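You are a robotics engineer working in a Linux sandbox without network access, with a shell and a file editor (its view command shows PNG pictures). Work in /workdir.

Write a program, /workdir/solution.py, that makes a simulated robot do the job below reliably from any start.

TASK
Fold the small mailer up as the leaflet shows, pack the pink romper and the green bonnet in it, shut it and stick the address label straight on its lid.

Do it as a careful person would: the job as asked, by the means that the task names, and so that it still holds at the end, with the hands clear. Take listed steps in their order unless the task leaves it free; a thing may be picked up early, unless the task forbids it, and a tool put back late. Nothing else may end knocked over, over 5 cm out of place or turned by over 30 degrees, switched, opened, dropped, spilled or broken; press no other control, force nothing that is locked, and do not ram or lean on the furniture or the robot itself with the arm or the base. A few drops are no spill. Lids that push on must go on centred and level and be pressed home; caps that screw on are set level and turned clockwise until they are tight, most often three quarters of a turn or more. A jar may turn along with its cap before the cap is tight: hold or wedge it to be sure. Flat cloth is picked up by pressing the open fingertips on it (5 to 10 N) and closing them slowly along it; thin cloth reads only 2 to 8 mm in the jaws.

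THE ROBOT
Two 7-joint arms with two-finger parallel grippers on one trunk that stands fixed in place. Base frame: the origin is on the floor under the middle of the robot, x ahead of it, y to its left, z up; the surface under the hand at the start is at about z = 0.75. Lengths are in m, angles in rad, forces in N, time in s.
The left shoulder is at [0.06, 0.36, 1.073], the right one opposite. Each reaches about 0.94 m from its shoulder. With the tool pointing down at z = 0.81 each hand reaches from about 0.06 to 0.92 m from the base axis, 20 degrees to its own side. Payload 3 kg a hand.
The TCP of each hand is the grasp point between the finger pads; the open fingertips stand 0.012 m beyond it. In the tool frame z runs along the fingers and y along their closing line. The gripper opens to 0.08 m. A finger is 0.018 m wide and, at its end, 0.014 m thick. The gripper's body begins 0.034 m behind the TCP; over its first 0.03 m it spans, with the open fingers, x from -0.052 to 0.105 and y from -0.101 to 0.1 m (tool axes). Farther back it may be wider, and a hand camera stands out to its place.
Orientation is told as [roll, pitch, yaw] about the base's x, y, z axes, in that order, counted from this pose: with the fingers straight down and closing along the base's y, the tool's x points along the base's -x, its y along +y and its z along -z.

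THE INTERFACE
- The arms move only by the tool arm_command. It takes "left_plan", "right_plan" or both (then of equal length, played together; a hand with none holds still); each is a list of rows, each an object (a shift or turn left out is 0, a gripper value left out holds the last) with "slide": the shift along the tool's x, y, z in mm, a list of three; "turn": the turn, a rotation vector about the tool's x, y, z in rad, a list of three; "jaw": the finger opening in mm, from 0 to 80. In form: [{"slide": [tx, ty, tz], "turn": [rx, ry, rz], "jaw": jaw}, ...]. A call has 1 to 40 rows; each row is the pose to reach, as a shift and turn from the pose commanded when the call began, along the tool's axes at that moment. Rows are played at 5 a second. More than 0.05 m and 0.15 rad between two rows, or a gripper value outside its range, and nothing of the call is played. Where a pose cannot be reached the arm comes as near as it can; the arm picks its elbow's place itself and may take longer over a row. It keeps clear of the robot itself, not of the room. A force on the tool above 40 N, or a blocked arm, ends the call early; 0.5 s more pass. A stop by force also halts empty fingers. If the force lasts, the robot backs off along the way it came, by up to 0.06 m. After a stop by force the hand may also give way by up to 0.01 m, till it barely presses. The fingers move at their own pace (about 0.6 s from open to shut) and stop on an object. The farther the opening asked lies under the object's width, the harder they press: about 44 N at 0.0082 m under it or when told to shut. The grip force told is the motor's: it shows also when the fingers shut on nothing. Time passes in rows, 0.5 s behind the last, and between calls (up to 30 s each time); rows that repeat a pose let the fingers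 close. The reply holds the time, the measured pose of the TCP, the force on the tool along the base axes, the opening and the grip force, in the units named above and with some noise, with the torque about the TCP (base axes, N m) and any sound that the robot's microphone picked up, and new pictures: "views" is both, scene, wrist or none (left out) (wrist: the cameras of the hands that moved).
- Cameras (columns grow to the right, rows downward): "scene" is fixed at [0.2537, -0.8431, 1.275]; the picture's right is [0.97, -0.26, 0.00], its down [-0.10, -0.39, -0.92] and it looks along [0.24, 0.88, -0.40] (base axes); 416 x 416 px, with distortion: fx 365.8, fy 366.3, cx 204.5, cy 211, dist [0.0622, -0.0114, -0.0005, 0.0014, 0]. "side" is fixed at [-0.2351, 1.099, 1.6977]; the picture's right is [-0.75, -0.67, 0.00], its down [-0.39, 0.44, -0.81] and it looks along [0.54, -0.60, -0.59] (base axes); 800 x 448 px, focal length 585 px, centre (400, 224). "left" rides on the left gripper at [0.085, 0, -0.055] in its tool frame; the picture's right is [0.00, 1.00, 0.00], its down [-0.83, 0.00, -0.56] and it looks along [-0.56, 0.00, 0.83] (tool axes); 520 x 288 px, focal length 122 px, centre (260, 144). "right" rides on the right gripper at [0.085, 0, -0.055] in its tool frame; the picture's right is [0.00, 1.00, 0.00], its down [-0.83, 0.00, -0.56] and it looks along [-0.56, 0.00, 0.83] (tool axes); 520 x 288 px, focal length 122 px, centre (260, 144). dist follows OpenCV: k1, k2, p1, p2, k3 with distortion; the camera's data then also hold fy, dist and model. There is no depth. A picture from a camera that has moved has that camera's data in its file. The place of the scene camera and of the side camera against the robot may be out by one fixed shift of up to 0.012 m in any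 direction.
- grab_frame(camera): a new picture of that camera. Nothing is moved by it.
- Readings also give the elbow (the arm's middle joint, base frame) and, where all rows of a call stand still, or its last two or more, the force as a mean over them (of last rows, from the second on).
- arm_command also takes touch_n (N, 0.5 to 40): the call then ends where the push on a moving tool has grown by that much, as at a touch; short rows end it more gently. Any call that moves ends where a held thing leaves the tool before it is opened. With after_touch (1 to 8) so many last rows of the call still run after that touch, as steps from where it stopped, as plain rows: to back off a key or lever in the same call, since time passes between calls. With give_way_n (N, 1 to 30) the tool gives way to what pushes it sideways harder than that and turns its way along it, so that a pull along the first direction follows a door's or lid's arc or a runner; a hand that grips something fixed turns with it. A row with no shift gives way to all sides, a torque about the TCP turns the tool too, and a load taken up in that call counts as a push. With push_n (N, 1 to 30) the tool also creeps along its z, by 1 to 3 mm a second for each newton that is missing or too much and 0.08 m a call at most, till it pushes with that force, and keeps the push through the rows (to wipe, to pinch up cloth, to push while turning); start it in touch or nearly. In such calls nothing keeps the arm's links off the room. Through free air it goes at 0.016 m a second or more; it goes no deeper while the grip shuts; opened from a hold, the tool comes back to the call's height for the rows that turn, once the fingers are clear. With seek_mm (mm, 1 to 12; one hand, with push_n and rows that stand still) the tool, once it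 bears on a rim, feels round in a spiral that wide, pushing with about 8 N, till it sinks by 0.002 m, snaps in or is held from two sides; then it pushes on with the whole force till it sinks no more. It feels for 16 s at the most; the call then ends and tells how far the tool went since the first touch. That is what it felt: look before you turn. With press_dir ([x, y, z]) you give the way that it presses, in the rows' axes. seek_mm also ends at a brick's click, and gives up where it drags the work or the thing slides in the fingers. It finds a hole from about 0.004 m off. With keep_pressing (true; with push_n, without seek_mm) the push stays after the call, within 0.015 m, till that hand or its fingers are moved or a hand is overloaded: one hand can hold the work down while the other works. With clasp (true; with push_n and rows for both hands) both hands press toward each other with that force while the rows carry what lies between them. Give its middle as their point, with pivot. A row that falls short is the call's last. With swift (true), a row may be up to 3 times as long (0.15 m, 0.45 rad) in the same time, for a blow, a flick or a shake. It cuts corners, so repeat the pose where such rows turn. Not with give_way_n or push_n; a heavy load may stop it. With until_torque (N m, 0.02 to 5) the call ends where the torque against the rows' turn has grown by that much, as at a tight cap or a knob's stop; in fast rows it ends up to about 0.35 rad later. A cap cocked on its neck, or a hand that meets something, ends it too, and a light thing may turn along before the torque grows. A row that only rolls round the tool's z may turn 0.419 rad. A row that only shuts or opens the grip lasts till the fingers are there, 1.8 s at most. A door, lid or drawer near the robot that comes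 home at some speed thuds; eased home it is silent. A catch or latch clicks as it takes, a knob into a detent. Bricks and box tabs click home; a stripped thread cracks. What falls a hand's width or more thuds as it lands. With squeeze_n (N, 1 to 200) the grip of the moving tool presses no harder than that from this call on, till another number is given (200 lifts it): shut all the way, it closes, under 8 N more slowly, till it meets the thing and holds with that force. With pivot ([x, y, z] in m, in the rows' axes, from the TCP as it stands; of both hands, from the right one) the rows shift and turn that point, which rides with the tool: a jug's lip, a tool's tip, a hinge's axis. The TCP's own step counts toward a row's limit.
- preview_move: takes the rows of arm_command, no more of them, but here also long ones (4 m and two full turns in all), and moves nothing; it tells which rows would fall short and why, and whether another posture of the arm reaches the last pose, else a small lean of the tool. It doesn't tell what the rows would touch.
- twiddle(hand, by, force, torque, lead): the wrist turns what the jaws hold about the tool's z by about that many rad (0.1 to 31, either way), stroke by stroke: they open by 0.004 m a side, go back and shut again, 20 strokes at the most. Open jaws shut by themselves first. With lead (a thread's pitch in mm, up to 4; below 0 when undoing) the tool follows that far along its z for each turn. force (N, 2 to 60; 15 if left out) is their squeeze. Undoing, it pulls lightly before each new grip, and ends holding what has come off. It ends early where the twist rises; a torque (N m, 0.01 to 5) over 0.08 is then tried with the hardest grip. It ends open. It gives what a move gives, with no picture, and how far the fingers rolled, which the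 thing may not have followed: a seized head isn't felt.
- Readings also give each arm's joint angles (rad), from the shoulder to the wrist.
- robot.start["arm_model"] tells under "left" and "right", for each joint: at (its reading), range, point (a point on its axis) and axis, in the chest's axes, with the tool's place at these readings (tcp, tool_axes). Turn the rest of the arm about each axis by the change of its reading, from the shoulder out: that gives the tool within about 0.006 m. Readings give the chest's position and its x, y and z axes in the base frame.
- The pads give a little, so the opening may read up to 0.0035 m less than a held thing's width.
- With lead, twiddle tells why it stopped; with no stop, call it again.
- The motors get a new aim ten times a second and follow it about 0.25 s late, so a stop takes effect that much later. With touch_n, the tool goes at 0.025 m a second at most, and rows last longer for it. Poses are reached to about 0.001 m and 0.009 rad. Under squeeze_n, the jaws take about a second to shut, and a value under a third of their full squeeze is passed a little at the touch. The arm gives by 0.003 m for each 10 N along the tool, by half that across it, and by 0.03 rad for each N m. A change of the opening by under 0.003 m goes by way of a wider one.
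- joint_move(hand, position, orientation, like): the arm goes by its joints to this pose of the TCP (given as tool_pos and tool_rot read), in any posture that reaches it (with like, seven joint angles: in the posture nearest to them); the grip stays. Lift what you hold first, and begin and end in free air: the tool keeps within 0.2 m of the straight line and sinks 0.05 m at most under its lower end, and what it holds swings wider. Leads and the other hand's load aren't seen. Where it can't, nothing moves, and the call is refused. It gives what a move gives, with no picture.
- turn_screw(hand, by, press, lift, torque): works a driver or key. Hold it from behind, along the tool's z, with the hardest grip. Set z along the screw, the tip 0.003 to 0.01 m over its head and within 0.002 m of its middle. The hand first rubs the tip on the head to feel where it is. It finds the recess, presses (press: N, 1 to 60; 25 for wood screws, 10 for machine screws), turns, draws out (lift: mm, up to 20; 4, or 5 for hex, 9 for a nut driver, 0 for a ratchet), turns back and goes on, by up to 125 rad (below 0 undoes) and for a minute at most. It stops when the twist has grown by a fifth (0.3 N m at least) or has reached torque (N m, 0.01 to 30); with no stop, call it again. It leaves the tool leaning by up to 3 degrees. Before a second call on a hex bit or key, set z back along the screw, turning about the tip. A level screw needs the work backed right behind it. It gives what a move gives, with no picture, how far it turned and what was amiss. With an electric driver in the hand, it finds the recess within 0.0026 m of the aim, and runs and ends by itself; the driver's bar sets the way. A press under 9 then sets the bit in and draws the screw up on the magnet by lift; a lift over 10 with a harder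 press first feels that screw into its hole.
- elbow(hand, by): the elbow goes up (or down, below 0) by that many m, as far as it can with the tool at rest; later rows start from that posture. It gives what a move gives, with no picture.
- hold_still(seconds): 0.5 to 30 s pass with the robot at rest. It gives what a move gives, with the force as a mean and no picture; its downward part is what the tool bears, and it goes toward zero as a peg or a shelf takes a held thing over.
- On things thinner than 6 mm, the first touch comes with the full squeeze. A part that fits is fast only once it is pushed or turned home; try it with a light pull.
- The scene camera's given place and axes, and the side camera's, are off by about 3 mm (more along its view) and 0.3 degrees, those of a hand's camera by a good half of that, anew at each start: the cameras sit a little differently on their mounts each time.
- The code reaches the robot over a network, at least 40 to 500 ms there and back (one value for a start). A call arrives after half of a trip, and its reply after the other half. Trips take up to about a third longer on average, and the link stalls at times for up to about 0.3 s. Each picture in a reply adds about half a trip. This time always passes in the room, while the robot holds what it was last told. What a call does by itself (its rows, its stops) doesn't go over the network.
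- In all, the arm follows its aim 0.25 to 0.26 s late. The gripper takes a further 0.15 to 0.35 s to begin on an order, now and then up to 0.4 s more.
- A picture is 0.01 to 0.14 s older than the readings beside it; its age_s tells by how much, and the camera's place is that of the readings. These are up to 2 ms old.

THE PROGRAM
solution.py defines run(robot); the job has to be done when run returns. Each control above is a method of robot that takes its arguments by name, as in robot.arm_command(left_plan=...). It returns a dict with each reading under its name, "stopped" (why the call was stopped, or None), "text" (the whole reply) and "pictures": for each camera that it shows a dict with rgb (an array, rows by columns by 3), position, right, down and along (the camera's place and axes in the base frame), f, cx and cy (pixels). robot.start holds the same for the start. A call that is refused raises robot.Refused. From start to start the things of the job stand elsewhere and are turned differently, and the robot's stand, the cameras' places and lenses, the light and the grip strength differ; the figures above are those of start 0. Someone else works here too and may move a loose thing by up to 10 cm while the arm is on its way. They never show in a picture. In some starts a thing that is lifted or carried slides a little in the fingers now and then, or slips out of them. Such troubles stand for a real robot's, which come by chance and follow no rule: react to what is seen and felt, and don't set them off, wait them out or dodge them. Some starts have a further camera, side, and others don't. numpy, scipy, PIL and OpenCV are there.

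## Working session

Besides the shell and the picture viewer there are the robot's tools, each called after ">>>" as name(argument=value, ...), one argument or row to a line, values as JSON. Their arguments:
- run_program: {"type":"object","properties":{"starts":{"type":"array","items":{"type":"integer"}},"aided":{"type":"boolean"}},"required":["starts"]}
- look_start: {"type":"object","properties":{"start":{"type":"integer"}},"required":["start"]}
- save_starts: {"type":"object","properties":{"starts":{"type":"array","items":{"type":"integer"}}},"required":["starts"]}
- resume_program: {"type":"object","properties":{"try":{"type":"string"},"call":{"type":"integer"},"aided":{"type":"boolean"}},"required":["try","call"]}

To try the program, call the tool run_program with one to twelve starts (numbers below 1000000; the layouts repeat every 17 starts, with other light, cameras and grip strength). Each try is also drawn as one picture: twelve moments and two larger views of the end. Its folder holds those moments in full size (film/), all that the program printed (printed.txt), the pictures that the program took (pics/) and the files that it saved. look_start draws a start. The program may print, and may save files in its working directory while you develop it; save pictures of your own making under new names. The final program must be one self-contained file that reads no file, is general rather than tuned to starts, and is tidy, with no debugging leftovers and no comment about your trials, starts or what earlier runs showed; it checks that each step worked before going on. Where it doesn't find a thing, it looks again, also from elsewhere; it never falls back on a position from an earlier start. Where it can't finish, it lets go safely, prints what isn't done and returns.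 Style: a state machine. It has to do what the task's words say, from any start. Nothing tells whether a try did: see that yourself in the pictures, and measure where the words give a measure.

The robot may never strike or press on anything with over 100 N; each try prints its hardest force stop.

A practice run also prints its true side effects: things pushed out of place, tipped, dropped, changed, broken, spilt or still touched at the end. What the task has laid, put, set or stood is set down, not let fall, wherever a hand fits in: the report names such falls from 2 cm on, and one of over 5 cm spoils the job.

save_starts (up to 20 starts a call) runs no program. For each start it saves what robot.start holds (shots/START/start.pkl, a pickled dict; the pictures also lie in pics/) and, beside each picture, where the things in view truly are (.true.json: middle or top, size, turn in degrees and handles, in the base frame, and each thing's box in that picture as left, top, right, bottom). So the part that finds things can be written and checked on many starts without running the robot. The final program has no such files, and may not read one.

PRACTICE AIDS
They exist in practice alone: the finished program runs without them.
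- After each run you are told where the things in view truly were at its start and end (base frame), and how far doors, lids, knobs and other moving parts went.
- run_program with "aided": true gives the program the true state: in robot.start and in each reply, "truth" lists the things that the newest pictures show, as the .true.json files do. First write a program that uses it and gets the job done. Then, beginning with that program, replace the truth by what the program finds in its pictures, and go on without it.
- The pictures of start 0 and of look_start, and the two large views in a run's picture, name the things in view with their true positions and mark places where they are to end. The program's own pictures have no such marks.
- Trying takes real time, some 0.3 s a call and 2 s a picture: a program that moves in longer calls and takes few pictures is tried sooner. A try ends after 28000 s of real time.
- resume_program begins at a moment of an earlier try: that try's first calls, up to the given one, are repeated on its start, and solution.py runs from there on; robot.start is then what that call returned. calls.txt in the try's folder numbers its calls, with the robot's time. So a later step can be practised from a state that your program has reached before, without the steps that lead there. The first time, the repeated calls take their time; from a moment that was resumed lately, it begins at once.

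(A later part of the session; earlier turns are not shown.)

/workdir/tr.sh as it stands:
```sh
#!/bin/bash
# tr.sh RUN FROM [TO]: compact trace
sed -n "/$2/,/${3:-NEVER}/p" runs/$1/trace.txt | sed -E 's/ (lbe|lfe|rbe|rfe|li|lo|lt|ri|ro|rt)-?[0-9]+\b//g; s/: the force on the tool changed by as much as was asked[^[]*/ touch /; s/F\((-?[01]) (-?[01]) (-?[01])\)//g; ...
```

```bash
cd /workdir; for s in 0 10 2 7 3 13 1 5 11 16 8; do echo -n "$s: "; grep -E "slide_blank:10(77|80)" runs/069_start$s/trace.txt | sed -E 's/.*L\(\S+ \S+ (\S+)\)(F[^)]*\))?.*R\(\S+ \S+ (\S+)\)(F[^)]*\))?.*/\1\2,\3\4/' | tr '\n' ' '; sed -n '/== overhang/,/== crease_back/p' runs/069_start$s/trace.txt | grep -o "true([^)]*)" | tr '\n' ' '; echo; done; grep -h PACKED runs/069_*/trace.txt | cut -c1-170; W=230 ./tr.sh 069_start3 "== shut" | grep -v "^3[0-9][0-9] t[0-9]* lfa" | sed -E 's/ [lr]\([^)]*\)F\([^)]*\)w[0-9.]*//'
```

```text
0: 0.2F(-1 0 2),0.7F(1 -0 0) 0.2F(-1 1 -0),0.7F(0 1 0) true(340.9 100.3 2.0) true(303.7 101.7 -0.1) 
10: 0.6F(0 -0 0),0.3F(-0 0 1) 0.3F(0 0 -0),0.5F(0 0 0) 0.3F(0 -1 -0),0.3F(0 -1 -0) 0.3F(2 2 3),0.3F(0 -1 -0) true(347.0 100.0 0.0) true(305.0 100.3 0.0) true(305.0 100.3 0.0) true(305.0 100.3 0.0) 
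2: 0.3F(-2 0 1),0.3F(-0 -1 1) 0.4F(1 -1 -0),0.3F(2 -1 4) true(413.6 99.0 -2.9) true(350.9 99.3 -0.3) 
7: 0.3F(-0 0 2),0.2F(-2 0 2) 0.4F(-0 -0 -0),0.4F(1 -1 4) true(417.6 49.4 -0.2) true(351.7 50.0 -0.1) 
3: 0.2F(1 1 1),0.5F(0 0 0) 0.3F(1 -0 4),0.5F(1 -0 2) true(397.0 -100.0 0.0) true(351.3 -100.3 0.1) 
13: 0.2F(-1 0 0),0.4F(-1 0 2) 0.3F(-0 -0 -1),0.7F(1 -0 -1) true(547.0 0.0 0.0) true(499.9 0.3 -0.1) 
1: 1.0F(1 1 -0),0.5F(-0 -0 0) 1.8F(-0 1 -1),0.3F(0 1 3) true(597.0 -50.0 0.0) true(549.7 -50.3 0.1) 
5: 0.2F(-1 -1 2),0.5F(0 0 -1) 0.3F(-1 1 1),0.3F(2 -1 4) true(547.0 -100.0 0.0) true(501.0 -100.4 0.0) 
11: 0.4F(0 0 2),0.9F(-0 0 -0) 1.2F(1 0 -0),1.2F(0 1 0) true(388.9 100.1 3.4) true(351.4 101.4 -0.2) 
16: 0.5F(-0 -0 -0),0.5F(0 1 -0) 0.4F(1 0 -0),0.2F(3 -1 3) true(588.1 -49.7 1.6) true(551.0 -49.6 0.0) 
8: 0.3F(0 -0 1),0.3F(-1 1 1) 0.4F(1 -0 2),0.6F(0 0 -0) true(397.0 -50.0 0.0) true(352.0 -50.0 0.0) 
   PACKED pink 371 [([10.0, 6.0, 10.0], 0, None, None), ([46.0, 449.0, 9.0], -8.0, 3, [0.748, 0.769])]
   PACKED pink 2544 [([-5.0, 4.0, 11.0], 0, None, None), ([-124.0, 441.0, 9.0], -163.0, 3, [0.748, 0.769])]
   PACKED green 1984 [([-5.0, 6.0, 10.0], 0, None, None), ([-1.0, -3.0, 26.0], 0, None, None)]
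   PACKED pink 2269 [([4.0, -4.0, 11.0], 0, None, None), ([-176.0, 503.0, 9.0], -165.0, 3, [0.748, 0.769])]
   PACKED green 625 [([5.0, -4.0, 10.0], 0, None, None), ([-19.0, -2.0, 20.0], 0, None, None)]
   PACKED pink 1700 [([-2.0, -4.0, 11.0], 0, None, None), ([-169.0, 453.0, 9.0], 5.0, 3, [0.748, 0.769])]
   PACKED green 342 [([-1.0, -4.0, 10.0], 0, None, None), ([3.0, -3.0, 22.0], 0, None, None)]
== shut call 292 t=717 wall 1221
293 t721 shut:1409 joint_move  [ba91 fr88 lw83 LID2 rw95 tu45 box(555 -109 0) y0 t0]
294 t723 shut:1410 joint_move r(-34.9 -111.5 257.4)w0.0
295 t727 shut:1411  R(-66.8 -114.8 94.7)w80.2
296 t729 shut:1412  R(-66.7 -115.0 84.0)w79.5  [ba91 fr88 LID2 rw95 tu45 box(555 -109 0) y0 t0]
297 t731 shut:1413  R(-66.0 -114.4 79.8)F(-8 -1 24)w77.2  [ba91 fr88 LID2 rw95 tu45 box(555 -110 1) y0 t0]
298 t735 shut:1415  L(46.8 -0.3 180.5)w46.3  [ba91 fr88 lw83 LID2 rw95 tu45 box(556 -110 1) y0 t0]
299 t739 shut:1416  L(15.7 -0.3 147.3)F(-0 2 5)w46.9  [ba91 fr88 lw83 LID13 rw95 tu78 box(556 -110 1) y0 t0]
300 t740 shut:1418  L(13.6 -0.3 140.6)F(-1 1 5)w47.0  [ba91 fr88 lw83 LID15 rw95 tu86 box(556 -110 0) y0 t0]
301 t742 shut:1419  L(8.3 -0.8 132.3)F(-0 -2 3)w46.6  [ba91 fr88 lw83 LID17 rw95 tu102 box(556 -110 0) y0 t0]
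302 t743 shut:1420  L(9.3 -0.2 131.5)F(2 0 3)w35.9  [ba91 lw83 LID18 rw95 tu111 box(555 -109 0) y1 t0]
303 t747 shut:1421  L(-25.7 -0.9 92.3)F(-0 -1 3)w35.8  [ba91 fr88 lw88 LID60 rw95 tu107 box(555 -109 0) y1 t0]
304 t748 shut:1422  L(-31.2 -1.0 84.9)F(-1 -0 3)w34.7 STOP stopped in row 5 (left hand): the held thing left the tool; the commanded pose is now the measured one  [ba91 fr82 lw89 LID69 rw94 tu1
305 t751 shut:1422  L(-33.8 -0.2 75.2)F(-1 2 4)w34.6  [ba91 fr82 lw89 LID85 rw94 tu93 box(555 -109 0) y1 t0]
306 t753 shut:1424  L(-33.7 -0.3 69.5)F(-2 3 12)w33.8  [ba91 fr82 lw89 LID91 rw94 tu89 box(555 -109 0) y1 t0]
307 t784 shut:1425 hold_still r(-64.1 -115.2 78.9)F(-3 -1 23)w78.2  [ba91 fr82 lw89 LID91 rw94 tu88 box(555 -109 0) y1 t0]
308 t785 shut:1426  L(-34.1 0.1 79.4)w34.6  [ba91 fr82 LID90 rw94 tu89 box(555 -109 1) y1 t0]
309 t787 shut:1427  L(-33.5 19.9 189.4)w34.6
310 t788 shut:1428  R(-66.6 -115.0 85.5)w80.3  [ba91 fr82 LID90 rw94 tu89 box(555 -109 0) y1 t0]
311 t790 shut:1429  R(-65.7 -164.8 194.4)w80.3  [ba91 fr82 lw89 LID90 tu89 box(555 -109 0) y1 t0]
   LOOK 315 0.4s err(-2.4 4.3 -0.1) mis 0.000/0.013 fr-2 LID-0  true(554.7 -109.0 0.8) lw89 rw94 box(555 -109 0) y1 t0
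== label call 317 t=798 wall 1301
318 t801 pick_label:1460 joint_move r(-32.8 -114.7 257.8)w0.0  [lbe89 lw89 LID90 rw94 box(555 -109 0) y1 t0]
319 t803 seek_label:1451  R(436.1 -446.8 230.3)w0.0  [ba91 fr82 lw89 LID90 tu89 box(555 -109 0) y1 t0]
   LABEL got [-23.2 -13.8   6. ] true ([-21.2, -13.9, 75.0], 7.0, 0)
321 t808 pick_label:1462  R(49.9 -0.9 150.0)w0.0  [lbe89 lw89 LID90 tu89 box(555 -109 0) y1 t0]
   LABEL got [0.6 0.6 0. ] true ([1.9, -0.3, 75.0], 1.0, 0)
323 t812 pick_label:1467 joint_move r(184.8 169.0 287.1)w0.0  [ba91 fr82 lw89 LID90 tu89 box(555 -109 0) y1 t0]
324 t0 pick_label:1471 preview_move every row is in reach
325 t816 pick_label:1475  R(-29.1 -43.3 100.9)w34.1  [ba91 fr82 lw89 LID90 tu89 box(555 -109 0) y1 t0]
   LABEL got [1.  1.2 2. ] true ([1.3, -0.9, 75.0], 1.0, 0)
327 t818 pick_label:1477  R(-30.2 -5.8 74.2)w34.1
328 t820 pick_label:1478  R(-29.9 -9.2 77.6)w24.1
329 t822 pick_label:1479  R(-30.1 -9.4 108.6)w0.2
330 t824 pick_label:1480  R(-30.3 -9.8 174.0)w0.2
331 t826 lay_label:1491  L(40.5 139.6 136.0)w0.3
332 t829 lay_label:1492  R(-30.3 -0.6 117.8)w0.2  [ba91 fr82 lw89 LID90 rw94 tu89 box(555 -109 0) y1 t0]
   LABEL got [-1.6 -0.4  7.5] true ([-1.3, -0.7, -2.4], 11.2, 53)
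334 t832 lay_label:1496  R(-30.2 -0.6 106.5)w0.2  [ba91 fr82 lw89 LID90 rw94 tu89 box(555 -109 0) y1 t0]
335 t834 lay_label:1497  R(-30.2 10.4 115.6)w29.7  [ba91 fr82 lw89 LID90 tu89 box(555 -109 0) y1 t0]
336 t836 lay_label:1498  R(-30.1 -7.3 85.7)w29.7  [ba91 fr82 lw89 LID90 rw94 tu89 box(555 -109 0) y1 t0]
337 t838 lay_label:1500  R(-30.3 -12.6 70.9)w29.7  [ba91 fr82 lw89 LID90 rw94 tu89 box(555 -109 0) y1 t0]
338 t840 lay_label:1502  R(-29.8 -12.3 68.2)F(-2 -2 7)w29.6  [ba91 fr82 lw89 LID91 rw94 tu88 box(555 -109 0) y1 t0]
339 t843 lay_label:1504  R(-29.1 -31.0 67.7)F(-0 2 6)w69.9  [ba91 fr82 LID92 rw94 tu87 box(556 -107 0) y1 t0]
340 t845 lay_label:1506  R(-30.0 -61.4 164.6)w69.9  [lbe89 lw89 LID92 rw94 box(555 -108 0) y1 t0]
== rub_label call 340 t=845 wall 1359
   LOOK 344 0.3s err(-2.4 3.4 -0.4) mis 0.000/0.001 LID-2  true(555.3 -107.7 0.8) lw89 rw94 box(555 -108 0) y1 t0
   LABEL got [-1.8 -4.4 11. ] true ([0.0, -7.7, 66.0], 12.6, 3)
348 t855 rub_label:1515 joint_move r(-33.4 -115.5 257.8)w0.3  [lbe89 lw89 LID92 rw94 box(555 -108 0) y1 t0]
349 t857 rub_label:1517  L(-20.2 38.3 146.2)w20.1 | left hand out of reach, approached as far as the arm can: row 5 (row 5: the arm would meet the other arm; short by 0.043 m and 0.105 rad)  [ba91 fr82 lw89 LID92 tu87 box(555 -108
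!! TROUBLE a hand could not reach its place
   ba91 fr82 lw89 LID92 tu87 box(555 -108 0) y1 t0
```

```bash
cd /workdir; for s in 5 1; do sed -n '/raise_flap.*/,/== fold_left/p' runs/069_start$s/trace.txt | sed -n '6,32p' | grep -v look_from | sed -E 's/ (lbe|lfe|li|lo|lt|rw|lw|tu|LID)-?[0-9]+\b//g; s/F\((-?[01]) (-?[01]) (-?[01])\)//g; s/^[0-9]+ t[0-9]+ //' | cut -c1-200; echo; done; for s in 7 3 1 5 8; do grep -A1 "latch:" runs/069_start$s/trace.txt | grep click | cut -c1-30; done
```

```text
raise_flap:1262  l(-55.7 70.9 38.3)F(0 1 5)w2.6 R(-14.3 -120.0 120.2)w0.0  [fr77 rbe87 rfe88 ri5 ro84 rt6 box(561 -99 0) y1 t0]
fold_side:1209  L(-47.6 70.2 39.0)F(1 -1 5)w2.6  [fr89 rbe87 rfe89 ri5 ro84 rt6 box(561 -100 0) y1 t0]
fold_side:1210  l(-47.7 70.5 39.0)F(0 1 5)w2.6 R(-11.6 -168.9 120.8)w70.1  [fr89 rbe85 rfe88 ri4 ro79 rt5 box(560 -100 0) y1 t0]
fold_side:1211  l(-47.7 70.8 39.1)F(-0 2 7)w2.6 R(-13.6 -111.5 105.8)F(1 -2 0)w70.0  [fr90 rbe90 rfe90 ri12 ro90 rt36 box(560 -100 0) y1 t0]
let_go_wall:1011  L(-48.7 70.7 40.2)w29.3  [fr86 rbe90 rfe90 ri12 ro90 rt36 box(560 -99 0) y1 t0]
let_go_wall:1012  L(-63.2 90.6 151.3)F(-0 -0 -2)w29.3  [ba71 fr85 rbe90 rfe90 ri11 ro90 rt36 box(559 -98 0) y1 t0]
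hold_back_upright:1269  L(115.6 59.6 188.6)w79.7  [ba71 fr84 rbe90 rfe90 ri8 ro90 rt32 box(558 -90 0) y0 t0]
hold_back_upright:1270  L(115.8 59.5 188.2)w2.6  [ba70 fr84 rbe90 rfe90 ri8 ro90 rt32 box(558 -90 0) y0 t0]
hold_back_upright:1273  L(41.1 59.0 199.8)F(-0 0 5)w2.6  [ba91 fr83 rbe90 rfe90 ri8 ro90 rt32 box(557 -90 0) y1 t0]
latch:1279  l(41.2 59.1 199.8)F(0 -1 4)w2.6 R(-13.4 -87.1 70.6)F(1 -0 2)w70.0  [ba90 fr83 rbe90 rfe90 ri10 ro90 rt78 box(557 -90 0) y1 t0]
latch:1281  l(41.1 59.2 199.8)F(0 -0 6)w2.6 R(-13.1 -81.2 55.7)F(-1 0 3)w60.2  [ba90 fr83 rbe90 rfe90 ri17 ro90 rt92 box(557 -90 0) y1 t0]
latch:1281  l(41.1 58.9 199.8)F(1 -1 5)w2.6 R(-14.2 -79.5 39.6)w54.4  [ba90 fr83 rbe90 rfe89 ri38 ro90 rt92 box(557 -91 0) y1 t0]
latch:1281  l(41.1 58.9 199.8)F(-0 -0 5)w2.6 R(-13.4 -82.4 26.9)F(0 2 0)w47.3  [ba90 fr84 rbe89 rfe89 ri53 ro90 rt93 box(557 -91 0) y1 t0]
latch:1282  l(41.2 57.9 199.8)F(-0 -2 5)w2.6 R(-13.8 -90.6 26.6)F(0 4 0)w28.9  [ba91 fr84 rbe89 rfe89 ri71 ro89 rt92 box(558 -93 1) y1 t0]
latch:1283  l(40.0 55.6 200.1)F(-0 -9 4)w2.6 R(-12.4 -96.2 29.3)F(1 10 7)w8.6  [ba91 fr83 rbe90 rfe90 ri110 ro90 rt70 box(558 -96 1) y2 t0]
latch:1284  l(40.1 55.7 200.1)F(0 -9 4)w2.6 R(-12.4 -96.2 29.4)F(1 11 5)w9.2
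latch:1285  l(39.6 55.0 199.6)F(0 -12 3)w2.6 R(-11.2 -96.1 23.9)F(-2 7 20)w9.2  [ba91 fr83 rbe90 rfe90 ri110 ro90 rt70 box(559 -96 0) y2 t0]
latch:1286  l(39.9 55.3 199.6)F(2 -11 2)w2.6 R(-11.3 -97.2 23.5)F(-0 6 9)w30.4  [ba91 fr83 rbe89 rfe89 ri94 ro89 rt74 box(559 -95 0) y2 t0]
latch:1287  l(41.0 58.1 200.7)F(0 -2 7)w2.6 R(-32.4 -161.2 150.6)w30.3  [ba89 rbe85 rfe84 ri63 ro50 rt51 box(554 -95 2) y1 t1]
fold_side:1217  L(40.8 58.5 200.4)w59.9  [ba82 rbe80 rfe84 ri63 ro50 rt51 box(554 -94 0) y1 t0]
fold_side:1218  L(-18.6 141.6 243.4)w59.9  [ba80 fr82 rbe78 rfe84 ri63 ro50 rt51 box(554 -94 0) y1 t0]
   LOOK 139 0.8s err(-0.4 -2.9 0.1) mis 0.003/0.059 fr-5 ba-8 ro+4  true(553.6 -94.4 1.0) rbe78 rfe84 ri63 ro50 rt51 box(554 -94 0) y1 t0
!! TROUBLE the right wall did not lock
   rbe78 rfe84 ri63 ro50 rt51 box(554 -94 0) y1 t0

raise_flap:1262  l(-56.6 68.6 39.6)F(-2 -0 11)w3.1 R(-14.6 -118.5 121.3)w0.1  [fr77 rbe88 rfe88 ri4 ro86 rt5 box(557 -50 1) y0 t0]
fold_side:1209  L(-48.6 69.2 40.5)F(-1 -2 11)w3.1  [fr89 rbe88 rfe89 ri4 ro86 rt5 box(556 -49 1) y0 t0]
fold_side:1210  l(-48.5 69.7 40.5)F(1 -2 10)w3.1 R(-14.1 -170.1 120.9)w70.0  [fr89 rbe85 rfe88 ri4 ro78 rt5 box(556 -49 1) y0 t0]
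fold_side:1211  l(-48.4 69.8 40.6)F(-0 -2 10)w3.1 R(-13.0 -112.7 108.1)w69.3  [fr89 rbe90 rfe90 ri12 ro90 rt33 box(556 -48 1) y0 t0]
let_go_wall:1011  L(-50.7 70.4 38.8)w29.7  [fr86 rbe90 rfe90 ri12 ro90 rt33 box(556 -47 0) y0 t0]
let_go_wall:1012  L(-63.8 87.8 151.4)w29.7  [ba73 fr85 rbe90 rfe90 ri11 ro90 rt33 box(556 -47 0) y0 t0]
hold_back_upright:1269  L(107.1 59.0 186.2)w80.0  [ba73 fr84 rbe90 rfe90 ri9 ro90 rt30 box(555 -39 0) y0 t0]
hold_back_upright:1270  L(107.1 59.2 186.3)w2.6  [ba72 fr84 rbe90 rfe90 ri9 ro90 rt30 box(555 -39 1) y0 t0]
hold_back_upright:1273  L(40.3 61.2 198.2)w2.6  [ba91 fr83 rbe90 rfe90 ri8 ro90 rt29 box(555 -36 2) y0 t1]
latch:1279  R(-12.6 -88.0 70.1)F(-1 -0 2)w69.9  [ba90 fr82 rbe90 rfe90 ri10 ro90 rt80 box(554 -36 2) y0 t1]
latch:1281  R(-12.2 -82.4 55.0)F(0 2 2)w59.9  [ba90 fr83 rbe90 rfe90 ri22 ro90 rt90 box(554 -38 2) y0 t1]
latch:1281  R(-11.9 -80.9 39.6)w54.1  [ba90 fr83 rbe90 rfe89 ri42 ro90 rt91 box(553 -38 2) y0 t1]
latch:1281  R(-11.7 -84.6 25.8)F(-0 2 1)w47.2  [ba90 fr83 rbe89 rfe89 ri60 ro90 rt91 box(553 -38 2) y0 t1]
latch:1282  l(40.7 59.1 198.3)F(-0 -3 0)w2.6 R(-12.3 -91.8 27.4)F(0 4 1)w28.5  [ba89 fr83 rbe89 rfe89 ri73 ro89 rt91 box(552 -43 3) y0 t2]
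latch:1283  l(39.4 57.8 196.5)F(-0 -7 -4)w2.6 R(-11.4 -97.6 29.6)F(-1 9 4)w9.1  [ba91 fr83 rbe90 rfe90 ri111 ro90 rt70 box(553 -47 3) y1 t1]
latch:1284  l(39.4 57.7 196.5)F(1 -9 -3)w2.6 R(-11.3 -97.7 29.5)F(0 9 5)w9.4  [ba91 fr83 rbe90 rfe90 ri110 ro90 rt70 box(553 -47 3) y1 t1]
latch:1285  l(38.8 56.8 195.4)F(0 -12 -4)w2.7 R(-9.6 -95.8 23.1)F(0 10 14)w9.8 | heard: click  [ba91 fr83 rbe89 rfe89 ri99 ro90 rt81 box(553 -44 1) y2 t0]
latch:1286  l(39.8 60.0 195.7)F(2 -4 -5)w2.7 R(-10.5 -99.8 22.8)F(-2 3 7)w29.4  [ba91 fr83 rbe89 rfe89 ri96 ro90 rt83 box(553 -40 1) y1 t0]
latch:1287  R(-31.9 -160.5 148.6)w29.4  [ba91 rbe89 rfe89 ri97 ro90 rt83 box(553 -40 3) y0 t1]
fold_side:1217  L(40.4 60.9 197.9)w60.1  [ba91 rbe89 rfe89 ri97 ro90 rt83 box(553 -40 0) y0 t0]
fold_side:1218  L(-20.4 140.7 243.9)w60.1  [ba91 fr83 rbe89 rfe89 ri97 ro90 rt83 box(553 -40 0) y0 t0]
   LOOK 139 1.0s err(0.3 0.7 -0.5) mis 0.004/0.018 fr-3 ba+2 ro+1  true(552.5 -39.9 0.0) rbe89 rfe89 ri97 ro90 rt83 box(553 -40 0) y0 t0
== fold_left call 141 t=327 wall 550
raise_flap:1253  L(0.3 252.9 164.6)w0.0 R(-53.9 -85.9 49.9)F(-1 -1 4)w2.4  [ba90 fr83 rbe89 rfe89 ri97 ro90 rt83 box(556 -58 36) y0 t20]

140 t321 latch:1285  l(39.8 57
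197 t462 latch:1285  L(-10.2 9
140 t342 latch:1285  l(39.8 56
197 t492 latch:1285  L(-10.8 9
131 t314 latch:1285  l(38.8 56
188 t458 latch:1285  L(-12.6 1
140 t323 latch:1285  l(41.3 56
197 t465 latch:1285  L(-11.7 9
```

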